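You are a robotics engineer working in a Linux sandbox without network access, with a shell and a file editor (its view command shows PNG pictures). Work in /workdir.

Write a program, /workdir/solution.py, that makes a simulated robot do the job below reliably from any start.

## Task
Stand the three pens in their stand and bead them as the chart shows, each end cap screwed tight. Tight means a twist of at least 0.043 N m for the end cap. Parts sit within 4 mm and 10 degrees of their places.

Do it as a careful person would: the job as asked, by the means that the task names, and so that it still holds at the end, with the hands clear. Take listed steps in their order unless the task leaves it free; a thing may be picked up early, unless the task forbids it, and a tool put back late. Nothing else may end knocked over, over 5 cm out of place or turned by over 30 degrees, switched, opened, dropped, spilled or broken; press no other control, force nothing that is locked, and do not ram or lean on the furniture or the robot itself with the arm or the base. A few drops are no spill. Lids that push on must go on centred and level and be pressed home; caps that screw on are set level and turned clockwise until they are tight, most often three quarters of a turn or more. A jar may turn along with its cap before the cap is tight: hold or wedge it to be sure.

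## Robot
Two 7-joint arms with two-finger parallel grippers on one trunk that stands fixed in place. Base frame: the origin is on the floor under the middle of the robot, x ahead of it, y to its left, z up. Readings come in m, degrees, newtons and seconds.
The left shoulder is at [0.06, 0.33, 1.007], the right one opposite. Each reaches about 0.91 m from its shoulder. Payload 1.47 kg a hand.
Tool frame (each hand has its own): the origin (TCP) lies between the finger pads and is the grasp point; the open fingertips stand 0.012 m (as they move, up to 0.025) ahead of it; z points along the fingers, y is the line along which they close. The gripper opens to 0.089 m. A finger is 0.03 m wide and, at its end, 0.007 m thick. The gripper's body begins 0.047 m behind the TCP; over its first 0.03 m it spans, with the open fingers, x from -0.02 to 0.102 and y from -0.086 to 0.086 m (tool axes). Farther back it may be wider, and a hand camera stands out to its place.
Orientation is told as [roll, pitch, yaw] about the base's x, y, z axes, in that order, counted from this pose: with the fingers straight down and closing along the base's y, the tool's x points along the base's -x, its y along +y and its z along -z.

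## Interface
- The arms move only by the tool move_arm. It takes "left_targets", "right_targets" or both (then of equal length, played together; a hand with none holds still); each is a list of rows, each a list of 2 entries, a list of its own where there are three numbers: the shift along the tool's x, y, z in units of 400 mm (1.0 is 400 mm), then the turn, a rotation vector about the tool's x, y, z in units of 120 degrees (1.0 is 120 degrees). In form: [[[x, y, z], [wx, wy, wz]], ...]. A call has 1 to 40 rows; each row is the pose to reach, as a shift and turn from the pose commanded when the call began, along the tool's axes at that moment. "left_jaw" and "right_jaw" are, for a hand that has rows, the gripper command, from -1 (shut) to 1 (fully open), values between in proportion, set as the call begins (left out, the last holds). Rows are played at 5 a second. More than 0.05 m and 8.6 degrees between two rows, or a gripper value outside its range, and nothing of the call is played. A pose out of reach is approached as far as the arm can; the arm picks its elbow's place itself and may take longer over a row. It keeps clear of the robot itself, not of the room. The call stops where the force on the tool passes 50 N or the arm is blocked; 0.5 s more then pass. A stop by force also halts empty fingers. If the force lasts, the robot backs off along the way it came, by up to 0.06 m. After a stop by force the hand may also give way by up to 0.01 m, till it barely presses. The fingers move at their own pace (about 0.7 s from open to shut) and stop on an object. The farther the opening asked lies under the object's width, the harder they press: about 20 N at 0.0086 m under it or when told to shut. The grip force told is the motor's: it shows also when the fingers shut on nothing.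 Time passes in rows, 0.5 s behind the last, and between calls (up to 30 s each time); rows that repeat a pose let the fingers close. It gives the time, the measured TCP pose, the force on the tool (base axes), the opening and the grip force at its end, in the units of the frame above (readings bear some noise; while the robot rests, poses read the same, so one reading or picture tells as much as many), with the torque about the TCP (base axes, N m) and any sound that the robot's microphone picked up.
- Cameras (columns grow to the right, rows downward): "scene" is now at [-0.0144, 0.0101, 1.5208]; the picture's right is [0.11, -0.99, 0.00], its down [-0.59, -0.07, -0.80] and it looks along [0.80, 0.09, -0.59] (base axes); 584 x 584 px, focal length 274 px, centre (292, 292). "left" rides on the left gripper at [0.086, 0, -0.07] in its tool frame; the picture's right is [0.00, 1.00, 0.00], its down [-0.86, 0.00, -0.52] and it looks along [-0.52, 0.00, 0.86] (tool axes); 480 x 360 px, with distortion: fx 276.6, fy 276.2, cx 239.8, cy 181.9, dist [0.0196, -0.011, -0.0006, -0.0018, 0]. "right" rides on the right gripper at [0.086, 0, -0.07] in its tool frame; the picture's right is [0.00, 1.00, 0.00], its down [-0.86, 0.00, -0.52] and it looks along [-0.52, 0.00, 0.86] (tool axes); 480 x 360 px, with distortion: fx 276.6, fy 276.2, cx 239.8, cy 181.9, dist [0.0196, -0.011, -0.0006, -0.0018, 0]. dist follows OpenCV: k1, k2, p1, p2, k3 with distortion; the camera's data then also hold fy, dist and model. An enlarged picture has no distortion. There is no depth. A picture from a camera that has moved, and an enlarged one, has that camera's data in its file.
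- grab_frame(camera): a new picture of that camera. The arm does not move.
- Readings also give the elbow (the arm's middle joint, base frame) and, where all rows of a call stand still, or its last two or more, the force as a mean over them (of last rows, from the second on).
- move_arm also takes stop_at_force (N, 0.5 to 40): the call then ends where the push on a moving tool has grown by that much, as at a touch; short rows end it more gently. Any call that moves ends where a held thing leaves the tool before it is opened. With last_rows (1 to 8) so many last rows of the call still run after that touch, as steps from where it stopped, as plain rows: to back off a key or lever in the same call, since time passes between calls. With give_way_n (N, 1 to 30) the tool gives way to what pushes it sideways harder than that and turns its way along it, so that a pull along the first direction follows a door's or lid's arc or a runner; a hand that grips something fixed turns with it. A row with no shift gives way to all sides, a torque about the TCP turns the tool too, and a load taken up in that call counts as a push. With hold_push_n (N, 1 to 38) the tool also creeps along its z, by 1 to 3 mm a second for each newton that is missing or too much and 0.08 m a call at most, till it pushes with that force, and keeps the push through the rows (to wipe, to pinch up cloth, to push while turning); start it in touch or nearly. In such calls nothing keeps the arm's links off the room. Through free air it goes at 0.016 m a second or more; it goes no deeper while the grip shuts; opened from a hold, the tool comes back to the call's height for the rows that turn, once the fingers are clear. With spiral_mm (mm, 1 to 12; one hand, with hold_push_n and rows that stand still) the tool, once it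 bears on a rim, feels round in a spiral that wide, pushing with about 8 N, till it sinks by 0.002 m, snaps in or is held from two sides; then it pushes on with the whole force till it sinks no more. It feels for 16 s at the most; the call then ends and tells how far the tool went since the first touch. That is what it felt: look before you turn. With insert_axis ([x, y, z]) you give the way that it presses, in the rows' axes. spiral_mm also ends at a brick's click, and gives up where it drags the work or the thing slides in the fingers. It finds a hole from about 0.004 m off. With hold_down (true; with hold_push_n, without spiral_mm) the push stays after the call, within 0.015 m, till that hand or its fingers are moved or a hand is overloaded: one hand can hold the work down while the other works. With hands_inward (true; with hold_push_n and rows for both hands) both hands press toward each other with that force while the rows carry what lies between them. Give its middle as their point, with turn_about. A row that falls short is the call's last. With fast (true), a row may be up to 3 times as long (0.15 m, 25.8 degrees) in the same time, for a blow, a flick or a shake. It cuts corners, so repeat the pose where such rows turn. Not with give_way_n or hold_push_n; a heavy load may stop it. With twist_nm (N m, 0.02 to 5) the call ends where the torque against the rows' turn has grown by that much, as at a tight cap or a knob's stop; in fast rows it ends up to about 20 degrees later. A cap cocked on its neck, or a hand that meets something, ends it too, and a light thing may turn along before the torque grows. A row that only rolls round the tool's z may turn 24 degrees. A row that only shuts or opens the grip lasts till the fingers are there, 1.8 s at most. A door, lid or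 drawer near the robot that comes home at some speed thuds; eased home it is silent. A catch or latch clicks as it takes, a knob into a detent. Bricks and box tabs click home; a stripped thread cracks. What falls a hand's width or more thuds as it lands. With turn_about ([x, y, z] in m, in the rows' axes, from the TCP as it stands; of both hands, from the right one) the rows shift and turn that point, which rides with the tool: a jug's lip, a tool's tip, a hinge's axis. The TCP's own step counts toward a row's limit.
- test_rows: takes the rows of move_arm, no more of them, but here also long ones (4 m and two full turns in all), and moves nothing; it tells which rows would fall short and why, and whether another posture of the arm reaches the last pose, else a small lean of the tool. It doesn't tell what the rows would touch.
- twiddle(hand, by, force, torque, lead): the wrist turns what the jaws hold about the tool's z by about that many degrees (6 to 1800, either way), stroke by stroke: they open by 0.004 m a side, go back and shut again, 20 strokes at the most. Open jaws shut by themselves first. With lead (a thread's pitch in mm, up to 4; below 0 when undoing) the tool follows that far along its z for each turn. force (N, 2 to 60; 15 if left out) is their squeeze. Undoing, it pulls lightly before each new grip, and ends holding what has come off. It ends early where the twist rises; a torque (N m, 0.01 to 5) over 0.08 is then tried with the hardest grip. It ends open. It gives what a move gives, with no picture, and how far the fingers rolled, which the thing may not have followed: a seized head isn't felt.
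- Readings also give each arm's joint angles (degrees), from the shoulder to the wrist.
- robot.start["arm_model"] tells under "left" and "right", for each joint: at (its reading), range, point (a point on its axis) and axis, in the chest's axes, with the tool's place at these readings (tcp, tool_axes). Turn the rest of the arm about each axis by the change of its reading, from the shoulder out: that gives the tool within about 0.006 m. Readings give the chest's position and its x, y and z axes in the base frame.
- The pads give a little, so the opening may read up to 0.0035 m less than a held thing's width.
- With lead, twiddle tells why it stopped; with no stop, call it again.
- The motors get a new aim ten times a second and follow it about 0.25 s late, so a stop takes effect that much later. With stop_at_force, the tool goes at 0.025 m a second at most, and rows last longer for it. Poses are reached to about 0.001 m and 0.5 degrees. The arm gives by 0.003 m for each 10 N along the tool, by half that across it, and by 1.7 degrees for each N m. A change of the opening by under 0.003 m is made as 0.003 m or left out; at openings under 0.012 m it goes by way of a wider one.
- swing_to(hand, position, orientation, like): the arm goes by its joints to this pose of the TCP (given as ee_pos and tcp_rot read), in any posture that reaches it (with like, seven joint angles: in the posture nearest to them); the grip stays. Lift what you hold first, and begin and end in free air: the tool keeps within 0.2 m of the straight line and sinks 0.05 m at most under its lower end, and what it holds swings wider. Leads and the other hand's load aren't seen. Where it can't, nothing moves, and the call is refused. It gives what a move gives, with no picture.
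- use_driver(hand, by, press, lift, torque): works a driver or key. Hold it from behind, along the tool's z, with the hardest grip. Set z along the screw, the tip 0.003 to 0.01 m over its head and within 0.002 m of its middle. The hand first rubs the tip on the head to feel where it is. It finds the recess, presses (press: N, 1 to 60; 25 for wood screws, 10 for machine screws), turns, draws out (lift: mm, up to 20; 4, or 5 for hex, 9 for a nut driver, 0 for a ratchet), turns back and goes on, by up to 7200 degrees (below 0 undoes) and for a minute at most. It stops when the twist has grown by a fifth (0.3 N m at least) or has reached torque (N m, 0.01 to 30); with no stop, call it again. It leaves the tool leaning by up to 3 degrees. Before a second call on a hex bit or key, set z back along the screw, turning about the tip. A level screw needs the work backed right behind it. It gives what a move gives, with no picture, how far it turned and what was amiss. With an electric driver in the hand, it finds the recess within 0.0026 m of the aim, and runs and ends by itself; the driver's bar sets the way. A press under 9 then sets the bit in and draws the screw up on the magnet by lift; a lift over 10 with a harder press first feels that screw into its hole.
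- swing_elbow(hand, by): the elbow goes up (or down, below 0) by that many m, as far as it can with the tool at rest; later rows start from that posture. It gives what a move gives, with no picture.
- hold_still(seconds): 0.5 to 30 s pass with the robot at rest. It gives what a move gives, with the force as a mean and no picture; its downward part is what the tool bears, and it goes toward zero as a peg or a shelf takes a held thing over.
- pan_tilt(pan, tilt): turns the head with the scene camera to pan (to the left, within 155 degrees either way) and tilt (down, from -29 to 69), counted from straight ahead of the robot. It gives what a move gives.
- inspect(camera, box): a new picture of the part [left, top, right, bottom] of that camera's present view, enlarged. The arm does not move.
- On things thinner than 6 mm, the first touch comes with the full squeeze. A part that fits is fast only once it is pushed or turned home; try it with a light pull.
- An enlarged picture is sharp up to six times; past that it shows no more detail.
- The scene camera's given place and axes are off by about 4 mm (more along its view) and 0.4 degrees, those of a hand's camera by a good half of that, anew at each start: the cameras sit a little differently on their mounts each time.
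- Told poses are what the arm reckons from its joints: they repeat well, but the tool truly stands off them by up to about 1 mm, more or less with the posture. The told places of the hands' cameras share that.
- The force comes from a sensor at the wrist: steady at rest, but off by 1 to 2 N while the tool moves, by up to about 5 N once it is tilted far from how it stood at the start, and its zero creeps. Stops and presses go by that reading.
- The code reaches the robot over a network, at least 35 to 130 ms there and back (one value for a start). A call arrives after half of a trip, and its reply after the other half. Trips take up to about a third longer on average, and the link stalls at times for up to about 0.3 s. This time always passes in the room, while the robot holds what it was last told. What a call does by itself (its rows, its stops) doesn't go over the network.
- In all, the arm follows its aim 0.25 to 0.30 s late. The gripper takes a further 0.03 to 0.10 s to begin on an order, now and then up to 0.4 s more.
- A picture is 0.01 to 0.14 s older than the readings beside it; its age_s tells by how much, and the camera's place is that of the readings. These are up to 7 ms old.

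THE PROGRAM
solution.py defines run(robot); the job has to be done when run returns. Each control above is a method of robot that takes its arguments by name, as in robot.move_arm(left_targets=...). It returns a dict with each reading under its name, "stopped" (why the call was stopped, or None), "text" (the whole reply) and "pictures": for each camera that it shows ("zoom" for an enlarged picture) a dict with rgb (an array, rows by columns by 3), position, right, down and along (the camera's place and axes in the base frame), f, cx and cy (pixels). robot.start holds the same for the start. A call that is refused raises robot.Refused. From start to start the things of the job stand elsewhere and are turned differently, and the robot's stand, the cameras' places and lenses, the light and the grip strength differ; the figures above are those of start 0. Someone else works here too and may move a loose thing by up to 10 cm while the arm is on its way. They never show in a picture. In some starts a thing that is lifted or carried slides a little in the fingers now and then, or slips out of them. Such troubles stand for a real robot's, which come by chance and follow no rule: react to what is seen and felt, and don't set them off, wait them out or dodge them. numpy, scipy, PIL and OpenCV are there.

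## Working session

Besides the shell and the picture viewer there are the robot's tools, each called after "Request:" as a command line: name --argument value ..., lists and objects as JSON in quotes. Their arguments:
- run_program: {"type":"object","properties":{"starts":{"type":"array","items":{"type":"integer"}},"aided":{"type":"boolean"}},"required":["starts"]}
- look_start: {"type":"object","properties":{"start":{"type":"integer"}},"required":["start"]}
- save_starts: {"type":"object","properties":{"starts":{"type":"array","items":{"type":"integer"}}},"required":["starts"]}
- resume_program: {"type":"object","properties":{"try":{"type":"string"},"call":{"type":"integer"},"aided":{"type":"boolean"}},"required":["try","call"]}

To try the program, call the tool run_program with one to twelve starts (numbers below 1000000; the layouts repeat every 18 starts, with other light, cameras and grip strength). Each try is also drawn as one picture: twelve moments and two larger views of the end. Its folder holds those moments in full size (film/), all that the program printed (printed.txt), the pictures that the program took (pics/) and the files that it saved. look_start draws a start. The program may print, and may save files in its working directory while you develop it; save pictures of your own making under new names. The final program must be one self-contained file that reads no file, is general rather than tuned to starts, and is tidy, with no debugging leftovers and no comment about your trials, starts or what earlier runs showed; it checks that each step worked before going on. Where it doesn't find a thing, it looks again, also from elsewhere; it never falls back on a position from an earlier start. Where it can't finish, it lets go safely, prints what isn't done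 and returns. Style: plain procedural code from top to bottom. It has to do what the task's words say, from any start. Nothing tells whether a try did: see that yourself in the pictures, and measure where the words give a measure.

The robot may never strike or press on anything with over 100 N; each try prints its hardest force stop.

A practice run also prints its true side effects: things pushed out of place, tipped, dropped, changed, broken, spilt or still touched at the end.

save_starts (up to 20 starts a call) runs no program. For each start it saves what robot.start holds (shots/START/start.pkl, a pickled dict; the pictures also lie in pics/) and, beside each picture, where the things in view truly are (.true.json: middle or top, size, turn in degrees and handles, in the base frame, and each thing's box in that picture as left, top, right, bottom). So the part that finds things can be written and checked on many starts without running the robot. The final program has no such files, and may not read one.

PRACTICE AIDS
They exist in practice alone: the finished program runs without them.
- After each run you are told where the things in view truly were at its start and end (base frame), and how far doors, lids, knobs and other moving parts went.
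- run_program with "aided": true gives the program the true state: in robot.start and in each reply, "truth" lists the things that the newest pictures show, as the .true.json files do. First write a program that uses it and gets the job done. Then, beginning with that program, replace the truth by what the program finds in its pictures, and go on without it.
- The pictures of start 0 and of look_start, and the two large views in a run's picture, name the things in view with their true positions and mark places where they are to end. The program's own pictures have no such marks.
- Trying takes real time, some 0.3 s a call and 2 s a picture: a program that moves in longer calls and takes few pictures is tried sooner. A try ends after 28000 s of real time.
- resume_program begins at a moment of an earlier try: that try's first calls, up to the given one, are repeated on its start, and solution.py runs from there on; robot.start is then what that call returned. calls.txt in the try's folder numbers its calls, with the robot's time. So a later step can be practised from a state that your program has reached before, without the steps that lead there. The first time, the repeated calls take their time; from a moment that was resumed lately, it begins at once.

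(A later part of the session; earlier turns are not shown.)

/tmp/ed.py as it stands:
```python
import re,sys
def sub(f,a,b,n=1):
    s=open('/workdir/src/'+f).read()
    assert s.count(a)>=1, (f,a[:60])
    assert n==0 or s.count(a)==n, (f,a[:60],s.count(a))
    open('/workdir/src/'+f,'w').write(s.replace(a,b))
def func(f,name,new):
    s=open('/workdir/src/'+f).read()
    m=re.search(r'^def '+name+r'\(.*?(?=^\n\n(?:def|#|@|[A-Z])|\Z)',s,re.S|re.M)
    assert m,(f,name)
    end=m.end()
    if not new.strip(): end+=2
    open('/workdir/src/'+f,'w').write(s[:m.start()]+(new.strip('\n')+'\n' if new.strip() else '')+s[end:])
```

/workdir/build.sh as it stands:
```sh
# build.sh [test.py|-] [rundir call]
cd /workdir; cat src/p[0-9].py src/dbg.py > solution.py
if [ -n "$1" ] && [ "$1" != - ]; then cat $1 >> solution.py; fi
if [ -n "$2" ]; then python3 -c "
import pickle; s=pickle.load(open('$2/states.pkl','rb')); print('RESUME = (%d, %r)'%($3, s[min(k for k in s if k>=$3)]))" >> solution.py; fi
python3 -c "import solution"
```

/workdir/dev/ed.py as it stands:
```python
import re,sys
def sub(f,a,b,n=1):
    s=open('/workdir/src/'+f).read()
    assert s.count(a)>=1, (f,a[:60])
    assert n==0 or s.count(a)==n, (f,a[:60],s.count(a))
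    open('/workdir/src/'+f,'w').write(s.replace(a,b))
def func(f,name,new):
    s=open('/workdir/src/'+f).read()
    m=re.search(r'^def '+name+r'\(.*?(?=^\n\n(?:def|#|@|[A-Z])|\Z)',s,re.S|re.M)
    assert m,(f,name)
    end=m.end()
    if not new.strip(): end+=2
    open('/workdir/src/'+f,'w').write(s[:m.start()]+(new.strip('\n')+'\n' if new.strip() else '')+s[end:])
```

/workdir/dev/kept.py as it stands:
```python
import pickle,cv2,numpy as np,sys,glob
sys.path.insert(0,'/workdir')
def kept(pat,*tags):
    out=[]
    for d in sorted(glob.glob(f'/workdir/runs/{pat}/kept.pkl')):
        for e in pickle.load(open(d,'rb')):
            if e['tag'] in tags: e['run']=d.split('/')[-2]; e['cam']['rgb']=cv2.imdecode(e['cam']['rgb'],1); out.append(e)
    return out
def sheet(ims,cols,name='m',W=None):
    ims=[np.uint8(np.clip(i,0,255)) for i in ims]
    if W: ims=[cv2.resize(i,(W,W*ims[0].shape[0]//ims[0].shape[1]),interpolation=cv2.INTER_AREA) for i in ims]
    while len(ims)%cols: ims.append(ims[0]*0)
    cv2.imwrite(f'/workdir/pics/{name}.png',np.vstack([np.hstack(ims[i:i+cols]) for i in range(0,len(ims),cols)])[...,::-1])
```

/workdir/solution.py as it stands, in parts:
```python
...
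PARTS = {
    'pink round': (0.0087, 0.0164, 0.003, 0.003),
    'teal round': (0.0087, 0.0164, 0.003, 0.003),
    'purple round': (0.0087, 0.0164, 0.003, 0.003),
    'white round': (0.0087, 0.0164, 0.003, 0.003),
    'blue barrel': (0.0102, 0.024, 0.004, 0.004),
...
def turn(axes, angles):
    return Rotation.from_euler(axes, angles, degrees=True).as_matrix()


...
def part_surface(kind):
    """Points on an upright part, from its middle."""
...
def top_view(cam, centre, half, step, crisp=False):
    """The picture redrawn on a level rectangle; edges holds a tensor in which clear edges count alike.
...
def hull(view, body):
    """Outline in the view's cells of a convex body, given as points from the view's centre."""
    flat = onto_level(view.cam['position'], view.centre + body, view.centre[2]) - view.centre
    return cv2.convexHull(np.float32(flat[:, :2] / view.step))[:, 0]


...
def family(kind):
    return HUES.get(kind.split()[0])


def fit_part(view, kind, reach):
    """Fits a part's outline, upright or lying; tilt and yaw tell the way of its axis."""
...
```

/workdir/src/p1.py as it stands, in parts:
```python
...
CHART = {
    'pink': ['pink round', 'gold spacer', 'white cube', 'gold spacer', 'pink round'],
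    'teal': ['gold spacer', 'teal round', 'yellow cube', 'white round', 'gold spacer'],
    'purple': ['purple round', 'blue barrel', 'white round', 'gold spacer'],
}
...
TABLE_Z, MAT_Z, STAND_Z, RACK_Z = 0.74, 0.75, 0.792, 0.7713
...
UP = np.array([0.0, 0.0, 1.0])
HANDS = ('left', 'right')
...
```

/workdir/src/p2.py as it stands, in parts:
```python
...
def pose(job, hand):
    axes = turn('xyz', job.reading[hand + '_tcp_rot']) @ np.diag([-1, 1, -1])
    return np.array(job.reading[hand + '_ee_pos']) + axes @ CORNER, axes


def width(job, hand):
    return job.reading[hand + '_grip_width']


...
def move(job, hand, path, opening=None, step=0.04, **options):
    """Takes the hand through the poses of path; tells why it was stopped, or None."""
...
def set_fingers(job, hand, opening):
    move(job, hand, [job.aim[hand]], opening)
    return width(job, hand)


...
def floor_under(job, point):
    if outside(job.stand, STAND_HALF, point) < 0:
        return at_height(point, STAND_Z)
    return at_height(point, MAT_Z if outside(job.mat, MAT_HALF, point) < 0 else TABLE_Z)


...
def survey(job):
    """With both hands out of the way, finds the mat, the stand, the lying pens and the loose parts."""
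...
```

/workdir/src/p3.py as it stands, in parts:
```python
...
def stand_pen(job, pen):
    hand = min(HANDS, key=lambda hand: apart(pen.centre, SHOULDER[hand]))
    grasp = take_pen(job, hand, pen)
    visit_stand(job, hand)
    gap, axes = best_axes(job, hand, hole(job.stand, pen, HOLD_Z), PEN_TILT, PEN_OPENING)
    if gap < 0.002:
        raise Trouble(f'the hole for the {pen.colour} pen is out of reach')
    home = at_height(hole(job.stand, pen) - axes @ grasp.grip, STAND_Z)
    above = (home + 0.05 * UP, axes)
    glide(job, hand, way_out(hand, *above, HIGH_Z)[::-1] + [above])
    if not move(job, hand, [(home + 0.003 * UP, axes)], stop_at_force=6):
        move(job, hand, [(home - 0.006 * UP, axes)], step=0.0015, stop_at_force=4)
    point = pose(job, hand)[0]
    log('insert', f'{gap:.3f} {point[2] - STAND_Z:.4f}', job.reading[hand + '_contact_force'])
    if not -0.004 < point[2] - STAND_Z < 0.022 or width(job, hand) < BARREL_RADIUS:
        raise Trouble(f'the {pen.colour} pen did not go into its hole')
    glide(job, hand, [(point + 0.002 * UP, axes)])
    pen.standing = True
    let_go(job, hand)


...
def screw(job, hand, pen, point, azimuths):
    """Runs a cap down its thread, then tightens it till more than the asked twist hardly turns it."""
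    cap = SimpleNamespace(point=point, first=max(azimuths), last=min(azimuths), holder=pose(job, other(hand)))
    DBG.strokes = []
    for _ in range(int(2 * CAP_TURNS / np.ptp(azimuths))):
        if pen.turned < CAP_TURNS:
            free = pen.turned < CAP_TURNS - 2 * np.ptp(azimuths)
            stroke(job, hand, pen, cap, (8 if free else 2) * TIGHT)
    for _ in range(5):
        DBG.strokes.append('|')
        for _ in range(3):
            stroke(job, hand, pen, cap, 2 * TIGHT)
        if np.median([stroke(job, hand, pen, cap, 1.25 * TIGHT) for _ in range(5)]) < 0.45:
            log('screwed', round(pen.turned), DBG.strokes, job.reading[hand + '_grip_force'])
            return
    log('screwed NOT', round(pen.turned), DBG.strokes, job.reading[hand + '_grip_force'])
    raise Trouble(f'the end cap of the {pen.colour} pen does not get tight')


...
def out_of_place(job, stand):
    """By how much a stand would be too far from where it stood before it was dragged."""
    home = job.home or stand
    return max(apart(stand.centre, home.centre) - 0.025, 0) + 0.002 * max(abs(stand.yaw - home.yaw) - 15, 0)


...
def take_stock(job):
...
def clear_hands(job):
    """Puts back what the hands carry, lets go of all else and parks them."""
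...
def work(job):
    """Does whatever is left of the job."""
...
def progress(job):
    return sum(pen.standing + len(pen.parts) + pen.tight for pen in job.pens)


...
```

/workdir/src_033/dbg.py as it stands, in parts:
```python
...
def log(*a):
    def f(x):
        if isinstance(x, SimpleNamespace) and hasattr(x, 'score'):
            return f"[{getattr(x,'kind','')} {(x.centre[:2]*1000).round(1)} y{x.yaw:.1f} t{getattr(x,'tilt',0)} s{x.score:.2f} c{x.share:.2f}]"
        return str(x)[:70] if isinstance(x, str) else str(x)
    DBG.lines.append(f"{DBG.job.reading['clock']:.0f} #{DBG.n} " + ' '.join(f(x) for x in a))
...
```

```bash
cd /workdir && for s in 0 20 24; do echo == $s; grep -A100 -m1 "TEST topple" runs/036_start$s/log.txt | grep -v "parts\|stand \|shifts\|pick\|held" | cut -c1-120; done
```

```text
== 0
49 #48 TEST topple end cap
49 #48 TEST trouble there is no free spot for the end cap
58 #57 barrel [ [758. 396.] y276.0 t0 s0.50 c0.63]
58 #58 pen pink [ [754.5 359.6] y271.0 t0 s0.59 c0.73]
58 #59 barrel [ [800. 404.] y90.0 t0 s0.46 c0.56]
58 #60 pen teal [ [797.9 360.6] y271.0 t0 s0.57 c0.71]
58 #61 barrel [ [712. 404.] y90.0 t0 s0.50 c0.56]
58 #62 pen purple [ [710.6 357.8] y271.0 t0 s0.60 c0.69]
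72 #71 examine right blue barrel [blue barrel [ 620.  -182.7] y0.0 t0 s0.74 c0.92] [-6.  -0.5] 0.74
72 #71 TEST topple blue barrel
72 #71 relay 0.0035 15 60 -15 15 [10.4  0.  -6. ] [ 0.608 -0.18   0.75 ]
90 #82 TEST retake blue barrel
96 #86 examine right blue barrel [blue barrel [ 611.2 -183.3] y10.0 t90 s0.74 c0.97] [ 3.2 -3.3] 0.12
96 #86 relay 0.0035 10 60 -15 15 [ 8.8  0.  -5.1] [ 0.608 -0.18   0.75 ]
119 #101 examine right blue barrel [blue barrel [ 612.  -179.5] y0.0 t0 s0.75 c0.92] [4.  0.5] 0.68
119 #101 grasp 0.0035 5 [ 9.5  0.  -7.4]
125 #106 TEST OK blue barrel
140 #116 examine right end cap [end cap [624.6 -14.5] y0.0 t0 s0.53 c1.00] [-1.8 -0.5] 0.30
140 #116 TEST topple end cap
140 #116 relay 0.0035 29 60 -15 15 [ 6.1  0.  -3.5] [ 0.608 -0.18   0.75 ]
158 #126 TEST retake end cap
164 #130 examine right end cap [white round [ 611.8 -179.8] y120.0 t90 s0.63 c0.91] [3.8 0.3] 0.34
164 #130 bore 0.95 (60, 104)
177 #138 examine left end cap [end cap [703.8 173.2] y0.0 t0 s0.58 c1.00] [0.8 0.3] 0.29
177 #138 grasp 0.0035 4 [ 4.5  0.  -5.4]
184 #143 TEST OK end cap
201 #155 examine right gold spacer [gold spacer [ 672.6 -132.9] y0.0 t0 s0.88 c0.94] [-4. -1.] 0.63
201 #155 TEST topple gold spacer
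201 #155 relay 0.0031 18 -15 60 15 [26.9  0.  -3.8] [ 0.608 -0.     0.75 ]
223 #168 TEST retake gold spacer
234 #175 examine left gold spacer [gold spacer [608.   -2.3] y30.0 t90 s0.76 c0.97] [ 0.  -2.3] 0.21
234 #175 relay 0.0032 30 60 -15 15 [ 5.7  0.  -3.3] [0.608 0.04  0.75 ]
265 #192 examine left gold spacer [gold spacer [609.2  39.7] y0.0 t0 s0.90 c0.95] [ 1.2 -0.3] 0.72
265 #192 grasp 0.0035 -2 [ 3.5  0.  -2.8]
272 #197 TEST OK gold spacer
== 20
52 #48 TEST topple end cap
52 #48 relay 0.0032 26 0 60 30 [27.  0. -7.] [ 0.666 -0.     0.75 ]
74 #61 TEST retake end cap
83 #68 examine left end cap [end cap [668.5   2.2] y210.0 t90 s0.51 c1.00] [2.5 2.3] 0.23
83 #68 relay 0.0032 30 60 -15 15 [ 5.5  0.  -3.2] [0.606 0.2   0.75 ]
114 #86 examine left end cap [end cap [607.8 199.5] y0.0 t0 s0.60 c1.00] [ 1.8 -0.5] 0.28
114 #86 grasp 0.0035 3 [ 4.5  0.  -5.4]
122 #91 TEST OK end cap
139 #104 examine right blue barrel [blue barrel [ 620.1 -282.7] y0.0 t0 s0.79 c0.92] [-2.2 -1. ] 0.85
139 #104 TEST topple blue barrel
139 #104 relay 0.0035 5 60 -15 15 [10.4  0.  -6. ] [ 0.606 -0.24   0.75 ]
156 #115 TEST retake blue barrel
162 #119 examine right blue barrel [blue barrel [ 609.  -240.5] y10.0 t90 s0.75 c0.97] [ 3.  -0.5] 0.10
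162 #119 relay 0.0035 10 60 -15 15 [ 8.8  0.  -5.1] [ 0.606 -0.24   0.75 ]
185 #134 examine right blue barrel [blue barrel [ 608.  -240.8] y0.0 t0 s0.79 c0.91] [ 2.  -0.8] 0.82
185 #134 grasp 0.0035 1 [ 9.5  0.  -7.4]
191 #139 TEST OK blue barrel
213 #152 examine left end cap [end cap [623.7  81.6] y0.0 t0 s0.64 c1.00] [ 1.  -1.5] 0.25
213 #152 TEST topple end cap
213 #152 relay 0.0035 -24 60 -15 15 [ 6.1  0.  -3.5] [0.606 0.08  0.75 ]
231 #163 TEST retake end cap
237 #167 examine left end cap [end cap [607.8  77.5] y330.0 t90 s0.49 c1.00] [ 1.8 -2.5] 0.26
237 #167 relay 0.0032 -30 -15 60 15 [26.4  0.  -5.7] [0.606 0.08  0.75 ]
264 #184 examine left end cap [end cap [589.2  86. ] y190.0 t90 s0.43 c1.00] [-16.8   6. ] 0.25
264 #184 relay 0.0033 10 60 -15 15 [ 5.5  0.  -3.2] [0.606 0.08  0.75 ]
290 #199 examine left end cap [end cap [607.2  79.7] y0.0 t0 s0.67 c1.00] [ 1.2 -0.3] 0.27
290 #199 grasp 0.0035 5 [ 4.5  0.  -5.4]
297 #204 TEST OK end cap
314 #216 examine right gold spacer [gold spacer [ 734.5 -194.7] y0.0 t0 s0.90 c0.44] [-1.  -1.5] 0.47
314 #216 TEST topple gold spacer
314 #216 relay 0.0035 11 0 60 30 [ 3.  -0.  -4.5] [ 0.606 -0.2    0.75 ]
336 #229 TEST retake gold spacer
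342 #233 examine right gold spacer [gold spacer [ 600.8 -200.8] y10.0 t90 s0.66 c0.91] [-5.2 -0.8] 0.26
342 #233 relay 0.0035 10 60 -15 15 [ 5.7  0.  -3.3] [ 0.606 -0.2    0.75 ]
365 #248 examine right gold spacer [gold spacer [ 607.8 -199. ] y0.0 t0 s0.91 c0.92] [1.8 1. ] 0.75
365 #248 grasp 0.0035 -3 [ 3.5  0.  -2.8]
372 #253 TEST OK gold spacer
== 24
52 #48 TEST topple end cap
52 #48 relay 0.0035 20 60 -15 15 [ 6.1  0.  -3.5] [ 0.636 -0.1    0.75 ]
72 #59 TEST retake end cap
78 #64 examine right end cap [end cap [638.5 -99.3] y20.0 t90 s0.51 c1.00] [2.5 0.8] 0.23
78 #64 relay 0.0032 20 -15 60 15 [26.4  0.  -5.7] [ 0.636 -0.1    0.75 ]
107 #81 examine right end cap [end cap [ 621.  -107.8] y220.0 t90 s0.46 c1.00] [-15.   -7.8] 0.21
107 #81 relay 0.0034 40 60 -15 15 [ 5.5  0.  -3.2] [ 0.606 -0.1    0.75 ]
132 #96 examine right end cap [end cap [608.  -99.8] y0.0 t0 s0.58 c1.00] [2.  0.3] 0.28
132 #96 grasp 0.0035 -3 [ 4.5  0.  -5.4]
140 #101 TEST OK end cap
153 #111 examine right blue barrel [blue barrel [ 620.2 -331.6] y0.0 t0 s0.79 c0.91] [-3.   2.5] 0.77
153 #111 TEST topple blue barrel
153 #111 relay 0.0035 0 60 -15 15 [10.4  0.  -6. ] [ 0.666 -0.24   0.75 ]
173 #122 TEST retake blue barrel
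179 #126 examine right blue barrel [blue barrel [ 668.  -239.5] y10.0 t90 s0.77 c0.97] [2.  0.5] 0.10
179 #126 relay 0.0035 10 60 -15 15 [ 8.8  0.  -5.1] [ 0.666 -0.24   0.75 ]
203 #141 examine right blue barrel [blue barrel [ 667.  -239.2] y0.0 t0 s0.79 c0.92] [1.  0.8] 0.82
203 #141 grasp 0.0035 1 [ 9.5  0.  -7.4]
210 #146 TEST OK blue barrel
224 #156 examine right end cap [end cap [718.1 -57.4] y0.0 t0 s0.69 c1.00] [-0.5  1.8] 0.28
224 #156 TEST topple end cap
224 #156 relay 0.0034 23 0 60 30 [ 8. -0. -7.] [ 0.666 -0.06   0.75 ]
246 #169 TEST retake end cap
252 #173 examine right end cap [end cap [661.  -56.8] y210.0 t90 s0.54 c1.00] [-5.   3.3] 0.25
252 #173 relay 0.0035 30 60 -15 15 [ 5.5  0.  -3.2] [ 0.636 -0.1    0.75 ]
277 #188 examine right end cap [end cap [638.  -98.5] y0.0 t0 s0.62 c1.00] [2.  1.5] 0.28
277 #188 grasp 0.0035 -2 [ 4.5  0.  -5.4]
285 #193 TEST OK end cap
300 #203 examine right gold spacer [gold spacer [ 769.2 -260.6] y0.0 t0 s0.87 c0.39] [-0.8  1.5] 0.45
300 #203 TEST topple gold spacer
300 #203 relay 0.0032 6 60 -15 15 [ 3.9  0.  -2.2] [ 0.666 -0.24   0.75 ]
317 #213 TEST retake gold spacer
323 #217 examine right gold spacer [yellow cube [ 665.8 -238. ] y12.0 t0 s0.68 c0.62] [-0.2  2. ] 0.40
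323 #217 bore 1.26 (0, 12)
334 #225 examine left gold spacer [gold spacer [611.8 141. ] y0.0 t0 s0.86 c0.94] [-0.2  0.8] 0.69
334 #225 grasp 0.0035 -1 [ 3.5  0.  -2.8]
342 #230 TEST OK gold spacer
```

```bash
cd /workdir/dev && python3 - <<'E'
from kept import *
from solution import *
ims=[]
for e in kept('036_*','examine'):
    v=top_view(e['cam'],e['centre'],0.034,0.00025,True)
    fs=[fit_part(v,k,0.018) for k in PARTS if family(k)==family(e['kind'])]
    f=max(fs,key=lambda f:f.score)
    if not f.tilt and not (e['run'][-2:]=='24' and e['n']==217) or f.kind=='blue barrel': continue
    v2=top_view(e['cam'],f.centre,0.016,0.00016)
    im=np.ascontiguousarray(np.uint8(v2.rgb[::-1,::-1]))
    for g,c in zip(fs,((255,0,0),(0,255,0),(0,0,255))):
        h=hull(v2,part_surface(g.kind)@turn('yz',[g.tilt,g.yaw]).T+g.centre-f.centre)
        for p in h[::2]: cv2.circle(im,(int(100-p[1]),int(100-p[0])),0,c)
    cv2.putText(im,' '.join(f'{g.score:.2f}' for g in fs),(2,12),0,0.45,(255,255,255)); ims.append(im)
sheet(ims,6)
E
cd ..; grep -h " pick " runs/03[01]_*/log.txt runs/036*/log.txt | awk '{k=$4" "$5; v=$6; if(v>0){if(!(k in mn)||v<mn[k])mn[k]=v; if(v>mx[k])mx[k]=v; n[k]++}} END{for(k in n)print k,n[k],mn[k],mx[k]}'
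```

```text
gold spacer 97 0.0131 0.0141
pink round 42 0.0168 0.0176
yellow cube 16 0.0147 0.0152
purple pen 18 0.0106 0.0109
white round 33 0.0167 0.0180
blue barrel 25 0.0196 0.0206
purple round 16 0.0167 0.0177
teal round 16 0.0167 0.0177
end cap 63 0.0127 0.0133
pink pen 18 0.0106 0.0109
white cube 18 0.0147 0.0153
teal pen 18 0.0106 0.0109
```

View /workdir/pics/m.png

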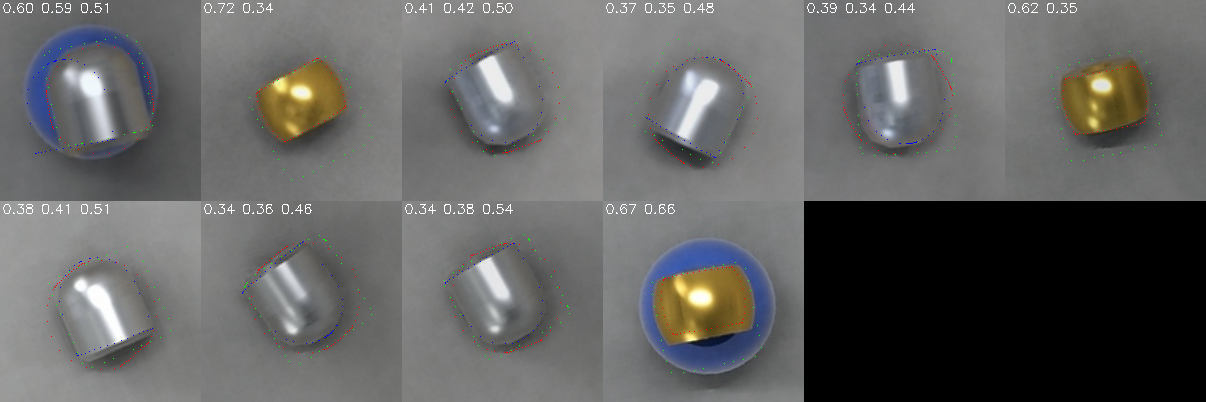

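```bash
cd /workdir && sh build.sh dev/t_pens.py
```

```text
(no output)
```

Request:
run_program --starts '[21,25,29]' --aided true

```text
start 21: the program ran to its end; ended at 271 s after 187 calls; force stops 0; side effects: none; picture: runs/037_start21/film.png
truly, at the start (base frame, m): pen stand middle [0.799, 0.028, 0.771], turned -90.0 degrees; pink pen middle [0.753, 0.308, 0.771], turned 0.0 degrees; pink round bead middle [0.739, -0.313, 0.758], turned 94.0 degrees; gold spacer bead middle [0.543, 0.383, 0.744], turned -163.0 degrees; white cube bead middle [0.622, -0.287, 0.757], turned -90.0 degrees; gold spacer bead middle [0.64, -0.082, 0.754], turned -35.0 degrees; pink round bead middle [0.544, 0.269, 0.748], turned -19.0 degrees; teal pen middle [0.797, 0.308, 0.771], turned 0.0 degrees; gold spacer bead middle [0.709, -0.113, 0.754], turned -141.0 degrees; teal round bead middle [0.578, 0.321, 0.758], turned 74.0 degrees; yellow cube bead middle [0.674, -0.287, 0.757], turned -90.0 degrees; white round bead middle [0.802, -0.178, 0.758], turned 154.0 degrees; gold spacer bead middle [0.637, -0.113, 0.754], turned 176.0 degrees; purple pen middle [0.709, 0.308, 0.771], turned 0.0 degrees; purple round bead middle [0.674, -0.237, 0.758], turned -90.0 degrees; blue barrel bead middle [0.622, -0.237, 0.762], turned -90.0 degrees
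truly, at the end (base frame, m): pen stand middle [0.8, 0.028, 0.771], turned -89.0 degrees; pink pen middle [0.799, 0.093, 0.833], turned -17.0 degrees; pink round bead middle [0.739, -0.313, 0.758], turned 94.0 degrees; gold spacer bead middle [0.543, 0.383, 0.744], turned -163.0 degrees; gold spacer bead middle [0.64, -0.082, 0.754], turned -35.0 degrees; pink round bead middle [0.544, 0.269, 0.748], turned -19.0 degrees; teal pen middle [0.8, 0.027, 0.833], turned -35.0 degrees; gold spacer bead middle [0.709, -0.113, 0.754], turned -141.0 degrees; teal round bead middle [0.578, 0.321, 0.758], turned 74.0 degrees; yellow cube bead middle [0.674, -0.287, 0.757], turned -90.0 degrees; white round bead middle [0.802, -0.178, 0.758], turned 154.0 degrees; gold spacer bead middle [0.637, -0.113, 0.754], turned 176.0 degrees; purple pen middle [0.801, -0.038, 0.833], turned -25.0 degrees; purple round bead middle [0.674, -0.237, 0.758], turned -90.0 degrees; blue barrel bead middle [0.622, -0.237, 0.762], turned -90.0 degrees; white round bead middle [0.548, 0.187, 0.748], turned -89.0 degrees
done -0.3289 [(0, False), (0, False), (0, False)]

start 25: the program ran to its end; ended at 341 s after 219 calls; force stops 0; side effects: none; picture: runs/037_start25/film.png
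truly, at the start (base frame, m): pen stand middle [0.798, -0.068, 0.771], turned -90.0 degrees; pink pen middle [0.753, 0.212, 0.771], turned 0.0 degrees; pink round bead middle [0.713, -0.429, 0.758], turned -165.0 degrees; gold spacer bead middle [0.66, 0.192, 0.754], turned -113.0 degrees; white cube bead middle [0.621, -0.383, 0.757], turned -90.0 degrees; gold spacer bead middle [0.695, -0.174, 0.754], turned -146.0 degrees; pink round bead middle [0.602, 0.307, 0.758], turned 142.0 degrees; teal pen middle [0.797, 0.212, 0.771], turned 0.0 degrees; gold spacer bead middle [0.609, -0.176, 0.754], turned 67.0 degrees; teal round bead middle [0.668, 0.126, 0.758], turned 16.0 degrees; yellow cube bead middle [0.673, -0.383, 0.757], turned -90.0 degrees; white round bead middle [0.668, -0.245, 0.758], turned 103.0 degrees; gold spacer bead middle [0.637, -0.287, 0.754], turned 36.0 degrees; purple pen middle [0.709, 0.212, 0.771], turned 0.0 degrees; purple round bead middle [0.673, -0.333, 0.758], turned -90.0 degrees; blue barrel bead middle [0.621, -0.333, 0.762], turned -90.0 degrees
truly, at the end (base frame, m): pen stand middle [0.8, -0.069, 0.771], turned -90.0 degrees; pink pen middle [0.802, -0.003, 0.833], turned -22.0 degrees; pink round bead middle [0.713, -0.429, 0.758], turned -165.0 degrees; gold spacer bead middle [0.66, 0.192, 0.754], turned -113.0 degrees; white cube bead middle [0.621, -0.383, 0.757], turned -90.0 degrees; gold spacer bead middle [0.695, -0.174, 0.754], turned -146.0 degrees; pink round bead middle [0.602, 0.307, 0.758], turned 142.0 degrees; teal pen middle [0.802, -0.069, 0.833], turned -45.0 degrees; gold spacer bead middle [0.609, -0.176, 0.754], turned 67.0 degrees; teal round bead middle [0.668, 0.126, 0.758], turned 16.0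 degrees; yellow cube bead middle [0.673, -0.383, 0.757], turned -90.0 degrees; white round bead middle [0.668, -0.245, 0.758], turned 103.0 degrees; gold spacer bead middle [0.637, -0.287, 0.754], turned 36.0 degrees; purple pen middle [0.8, -0.132, 0.833], turned -8.0 degrees; purple round bead middle [0.673, -0.333, 0.758], turned -90.0 degrees; blue barrel bead middle [0.621, -0.333, 0.762], turned -90.0 degrees
171 s: the purple pen lay askew and has to be taken anew
done -0.329 [(0, False), (0, False), (0, False)]

start 29: the program ran to its end; ended at 349 s after 218 calls; force stops 0; side effects: none; picture: runs/037_start29/film.png
truly, at the start (base frame, m): pen stand middle [0.808, -0.021, 0.771], turned -91.0 degrees; pink pen middle [0.769, 0.26, 0.771], turned -1.0 degrees; pink round bead middle [0.759, -0.376, 0.758], turned -100.0 degrees; gold spacer bead middle [0.648, 0.234, 0.754], turned -179.0 degrees; white cube bead middle [0.625, -0.333, 0.757], turned -91.0 degrees; gold spacer bead middle [0.624, -0.137, 0.754], turned 134.0 degrees; pink round bead middle [0.545, 0.308, 0.748], turned 178.0 degrees; teal pen middle [0.813, 0.259, 0.771], turned -1.0 degrees; gold spacer bead middle [0.67, -0.228, 0.754], turned -81.0 degrees; teal round bead middle [0.555, 0.361, 0.748], turned -68.0 degrees; yellow cube bead middle [0.677, -0.334, 0.757], turned -91.0 degrees; white round bead middle [0.628, -0.183, 0.758], turned -91.0 degrees; gold spacer bead middle [0.617, -0.234, 0.754], turned -55.0 degrees; purple pen middle [0.725, 0.261, 0.771], turned -1.0 degrees; purple round bead middle [0.678, -0.284, 0.758], turned -91.0 degrees; blue barrel bead middle [0.626, -0.283, 0.762], turned -91.0 degrees
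truly, at the end (base frame, m): pen stand middle [0.809, -0.022, 0.771], turned -91.0 degrees; pink pen middle [0.81, 0.043, 0.833], turned -23.0 degrees; pink round bead middle [0.759, -0.376, 0.758], turned -100.0 degrees; gold spacer bead middle [0.648, 0.234, 0.754], turned -179.0 degrees; white cube bead middle [0.625, -0.333, 0.757], turned -91.0 degrees; gold spacer bead middle [0.624, -0.137, 0.754], turned 134.0 degrees; pink round bead middle [0.545, 0.308, 0.748], turned 178.0 degrees; teal pen middle [0.809, -0.022, 0.833], turned -115.0 degrees; gold spacer bead middle [0.67, -0.228, 0.754], turned -81.0 degrees; teal round bead middle [0.555, 0.361, 0.748], turned -68.0 degrees; yellow cube bead middle [0.677, -0.334, 0.757], turned -91.0 degrees; white round bead middle [0.628, -0.183, 0.758], turned -91.0 degrees; gold spacer bead middle [0.617, -0.234, 0.754], turned -55.0 degrees; purple pen middle [0.807, -0.086, 0.833], turned -20.0 degrees; purple round bead middle [0.678, -0.284, 0.758], turned -91.0 degrees; blue barrel bead middle [0.626, -0.283, 0.762], turned -91.0 degrees
224 s: the teal pen lay askew and has to be taken anew
done -0.3289 [(0, False), (0, False), (0, False)]
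```

```bash
cd /workdir && for s in 21 25 29; do echo == $s; grep "TEST\|pen grasp\|TROUBLE\|short\|refused\|insert" runs/037_start$s/log.txt | cut -c1-100; done
```

```text
== 21
49 #47 pen grasp 0.0050 0 -20 [15. -0. -4.] True [0.599 0.305 0.76 ]
62 #53 TEST lay pink [0.661 0.305 0.762] 443
102 #80 pen grasp 0.0050 0 -20 [15. -0. -4.] True [0.599 0.305 0.76 ]
116 #86 TEST drop purple [-0.005  0.014  0.   ] 15
149 #122 pen grasp 0.0050 0 -20 [15.  0. -4.] True [0.599 0.305 0.76 ]
179 #135 insert 0.005 -0.0002 [-0.2, 0.3, 0.8]
189 #144 pen grasp 0.0050 0 -20 [15.  0. -4.] True [0.599 0.305 0.76 ]
219 #157 insert 0.005 -0.0002 [0.3, -0.2, 0.6]
230 #166 pen grasp 0.0050 0 -20 [16.2 -0.  -0.8] True [0.599 0.305 0.76 ]
259 #179 insert 0.005 -0.0001 [-0.1, -0.3, 0.7]
== 25
52 #47 pen grasp 0.0050 0 -20 [15. -0. -4.] True [0.581 0.117 0.76 ]
65 #53 TEST lay pink [0.622 0.234 0.762] 441
106 #80 pen grasp 0.0050 0 -20 [15. -0. -4.] True [0.618 0.106 0.76 ]
120 #86 TEST drop purple [-0.003  0.003  0.   ] -14
156 #122 pen grasp 0.0050 0 -20 [15.  0. -4.] False [0.618 0.106 0.76 ]
171 #128 TROUBLE the purple pen lay askew and has to be taken anew
212 #155 pen grasp 0.0050 0 -20 [16.2  0.  -0.8] True [0.622 0.044 0.76 ]
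245 #168 insert 0.005 -0.0003 [-1.2, 1.6, 1.3]
256 #177 pen grasp 0.0050 0 -20 [15.  0. -4.] True [0.618 0.106 0.76 ]
286 #189 insert 0.005 0.0191 [-0.9, 1.0, 0.3]
297 #198 pen grasp 0.0050 0 -20 [16.2 -0.  -0.8] True [0.618 0.106 0.76 ]
330 #211 insert 0.005 -0.0001 [-0.9, 0.8, 0.9]
== 29
52 #47 pen grasp 0.0050 0 -20 [15.  0. -4.] True [0.611 0.329 0.76 ]
66 #53 TEST lay purple [0.632 0.206 0.762] 95
109 #80 pen grasp 0.0050 0 -20 [15.  0. -4.] True [0.631 0.053 0.76 ]
125 #86 TEST drop teal [-0.01 -0.01  0.  ] -21
164 #122 pen grasp 0.0050 0 -20 [16.2 -0.  -0.8] True [0.631 0.053 0.76 ]
195 #135 insert 0.005 -0.0003 [0.0, 0.8, -0.9]
208 #144 pen grasp -0.0002 0 -20 [15.  0. -4.] False [0.611 0.329 0.76 ]
224 #150 TROUBLE the teal pen lay askew and has to be taken anew
263 #175 pen grasp 0.0050 0 -20 [16.2 -0.  -0.8] True [0.623 0.176 0.76 ]
295 #188 insert 0.005 -0.0003 [-0.3, 0.5, -0.8]
305 #197 pen grasp 0.0050 0 -20 [15. -0. -4.] True [0.611 0.329 0.76 ]
337 #210 insert 0.005 -0.0001 [0.3, 0.7, -0.4]
```

```bash
cd /workdir && grep -B3 -A2 "insert 0.005 0.0191" runs/037_start25/log.txt | cut -c1-200; grep "^#18[3-9]\|^#19[01]" runs/037_start25/moves.txt | cut -c1-140; grep -h " insert " runs/03[0145]_*/log.txt | awk '{print $5}' | sort -g | uniq -c | tail -5;  grep -n "^18[89]\b\| 189 " runs/037_start25/calls.txt | cut -c1-200
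```

```text
256 #177 pen grasp 0.0050 0 -20 [15.  0. -4.] True [0.618 0.106 0.76 ]
268 #182 pick teal pen 0.0109 None [-0.2  0.6  0.3]
279 #187 stand left [ [800. -68.] y90.0 t0 s0.50 c1.00]
286 #189 insert 0.005 0.0191 [-0.9, 1.0, 0.3]
297 #198 pen pink [ [620.9 233.2] y82.0 t0 s0.71 c0.83]
297 #198 pen grasp 0.0050 0 -20 [16.2 -0.  -0.8] True [0.618 0.106 0.76 ]
#183 270 move_ left [0.79  0.235 0.82 ] q[ 14  56   0  63 -30  53 -57] e[0.32 0.27 1.13] F[-0.2, -0.7, 0.2] w0.0109
#184 274 move_ left [0.788 0.259 1.009] q[ 6 25  0 99 -1  9  1] e[0.23 0.31 1.25] F[-0.6, -0.1, 0.5] w0.0109
#185 276 swing left [ 0.678 -0.002  1.008] q[ 28  20   1 107  -1   6   1] e[0.19 0.26 1.26] F[-0.5, 0.7, -0.2] w0.0109
#186 279 move_ left [ 0.677 -0.003  1.008] q[ 28  20   0 107  -2   6   1] e[0.19 0.26 1.27] F[-0.5, 0.7, 0.1] w0.0109
#188 283 move_ left [ 0.783 -0.059  0.865] q[ 29  63  -2  77  -1 -30   2] e[0.31 0.19 1.09] F[-1.1, 0.9, 0.1] w0.0109
#189 286 move_ left [ 0.782 -0.059  0.834] q[ 29  68  -2  75   0 -32   2] e[0.31 0.19 1.07] F[-0.9, 1.0, 0.3] w0.0109
#190 286 move_ left [ 0.783 -0.059  0.836] q[ 29  67  -1  74   0 -32   2] e[0.31 0.19 1.07] F[-1.0, 1.0, 0.0] w0.0109
#191 288 move_ left [ 0.783 -0.059  0.836] q[ 29  67  -1  74   0 -32   2] e[0.31 0.19 1.07] F[-0.9, 1.1, 0.2] w0.0226
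      5 0.0004
      4 0.0005
      1 0.0006
      1 0.0007
      1 0.0008
188:188 283.2 s move_arm
189:189 285.5 s move_arm
```

```bash
cd /workdir && cat > /tmp/e5.py <<'E'
exec(open('/workdir/dev/ed.py').read())
sub('p3.py',"""    if not move(job, hand, [(home + 0.003 * UP, axes)], stop_at_force=6):
        move(job, hand, [(home - 0.006 * UP, axes)], step=0.0015, stop_at_force=4)
""","""    for _ in range(3):
        if not move(job, hand, [(home + 0.003 * UP, axes)], stop_at_force=6):
            move(job, hand, [(home - 0.006 * UP, axes)], step=0.0015, stop_at_force=4)
            break
        log('insert stop', f'{pose(job, hand)[0][2] - STAND_Z:.4f}')
""")
sub('p3.py',"STAND_Z < 0.022 or","STAND_Z < 0.016 or")
func('p3.py','main','''
def give_up(job):
    """Leaves the hands empty and says what is not done."""
    try:
        clear_hands(job)
    except (Trouble, job.robot.Refused):
        for hand in HANDS:
            point, axes = job.aim[hand]
            if hand in job.held:
                move(job, hand, [(floor_under(job, point), axes)], stop_at_force=4)
            set_fingers(job, hand, min(width(job, hand) + 0.012, 0.089))
    for pen in job.pens:
        left = [f'thread a {kind}' for kind in CHART[pen.colour][len(pen.parts):]]
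        left = ['stand it up'] * (not pen.standing) + left + ['screw its end cap tight'] * (not pen.tight)
        if left:
            print(f'Not done for the {pen.colour} pen:', ', '.join(left))
    if job.stand and out_of_place(job, job.stand):
        print('Not done: put the stand back in its place')


def main(job):
    setbacks = []
    while len(setbacks) < 20 and setbacks.count(progress(job)) < 5:
        try:
            if setbacks:
                clear_hands(job)
            if job.rack is None:
                take_stock(job)
            survey(job)
            work(job)
            print('The three pens stand beaded, with their end caps tight.')
            return
        except (Trouble, job.robot.Refused) as trouble:
            print(f"At {job.reading['clock']:.0f} s: {trouble}")
            log('TROUBLE', trouble)
            setbacks.append(progress(job))
    give_up(job)
''')
E
python3 /tmp/e5.py && sh build.sh
```

```text
(no output)
```

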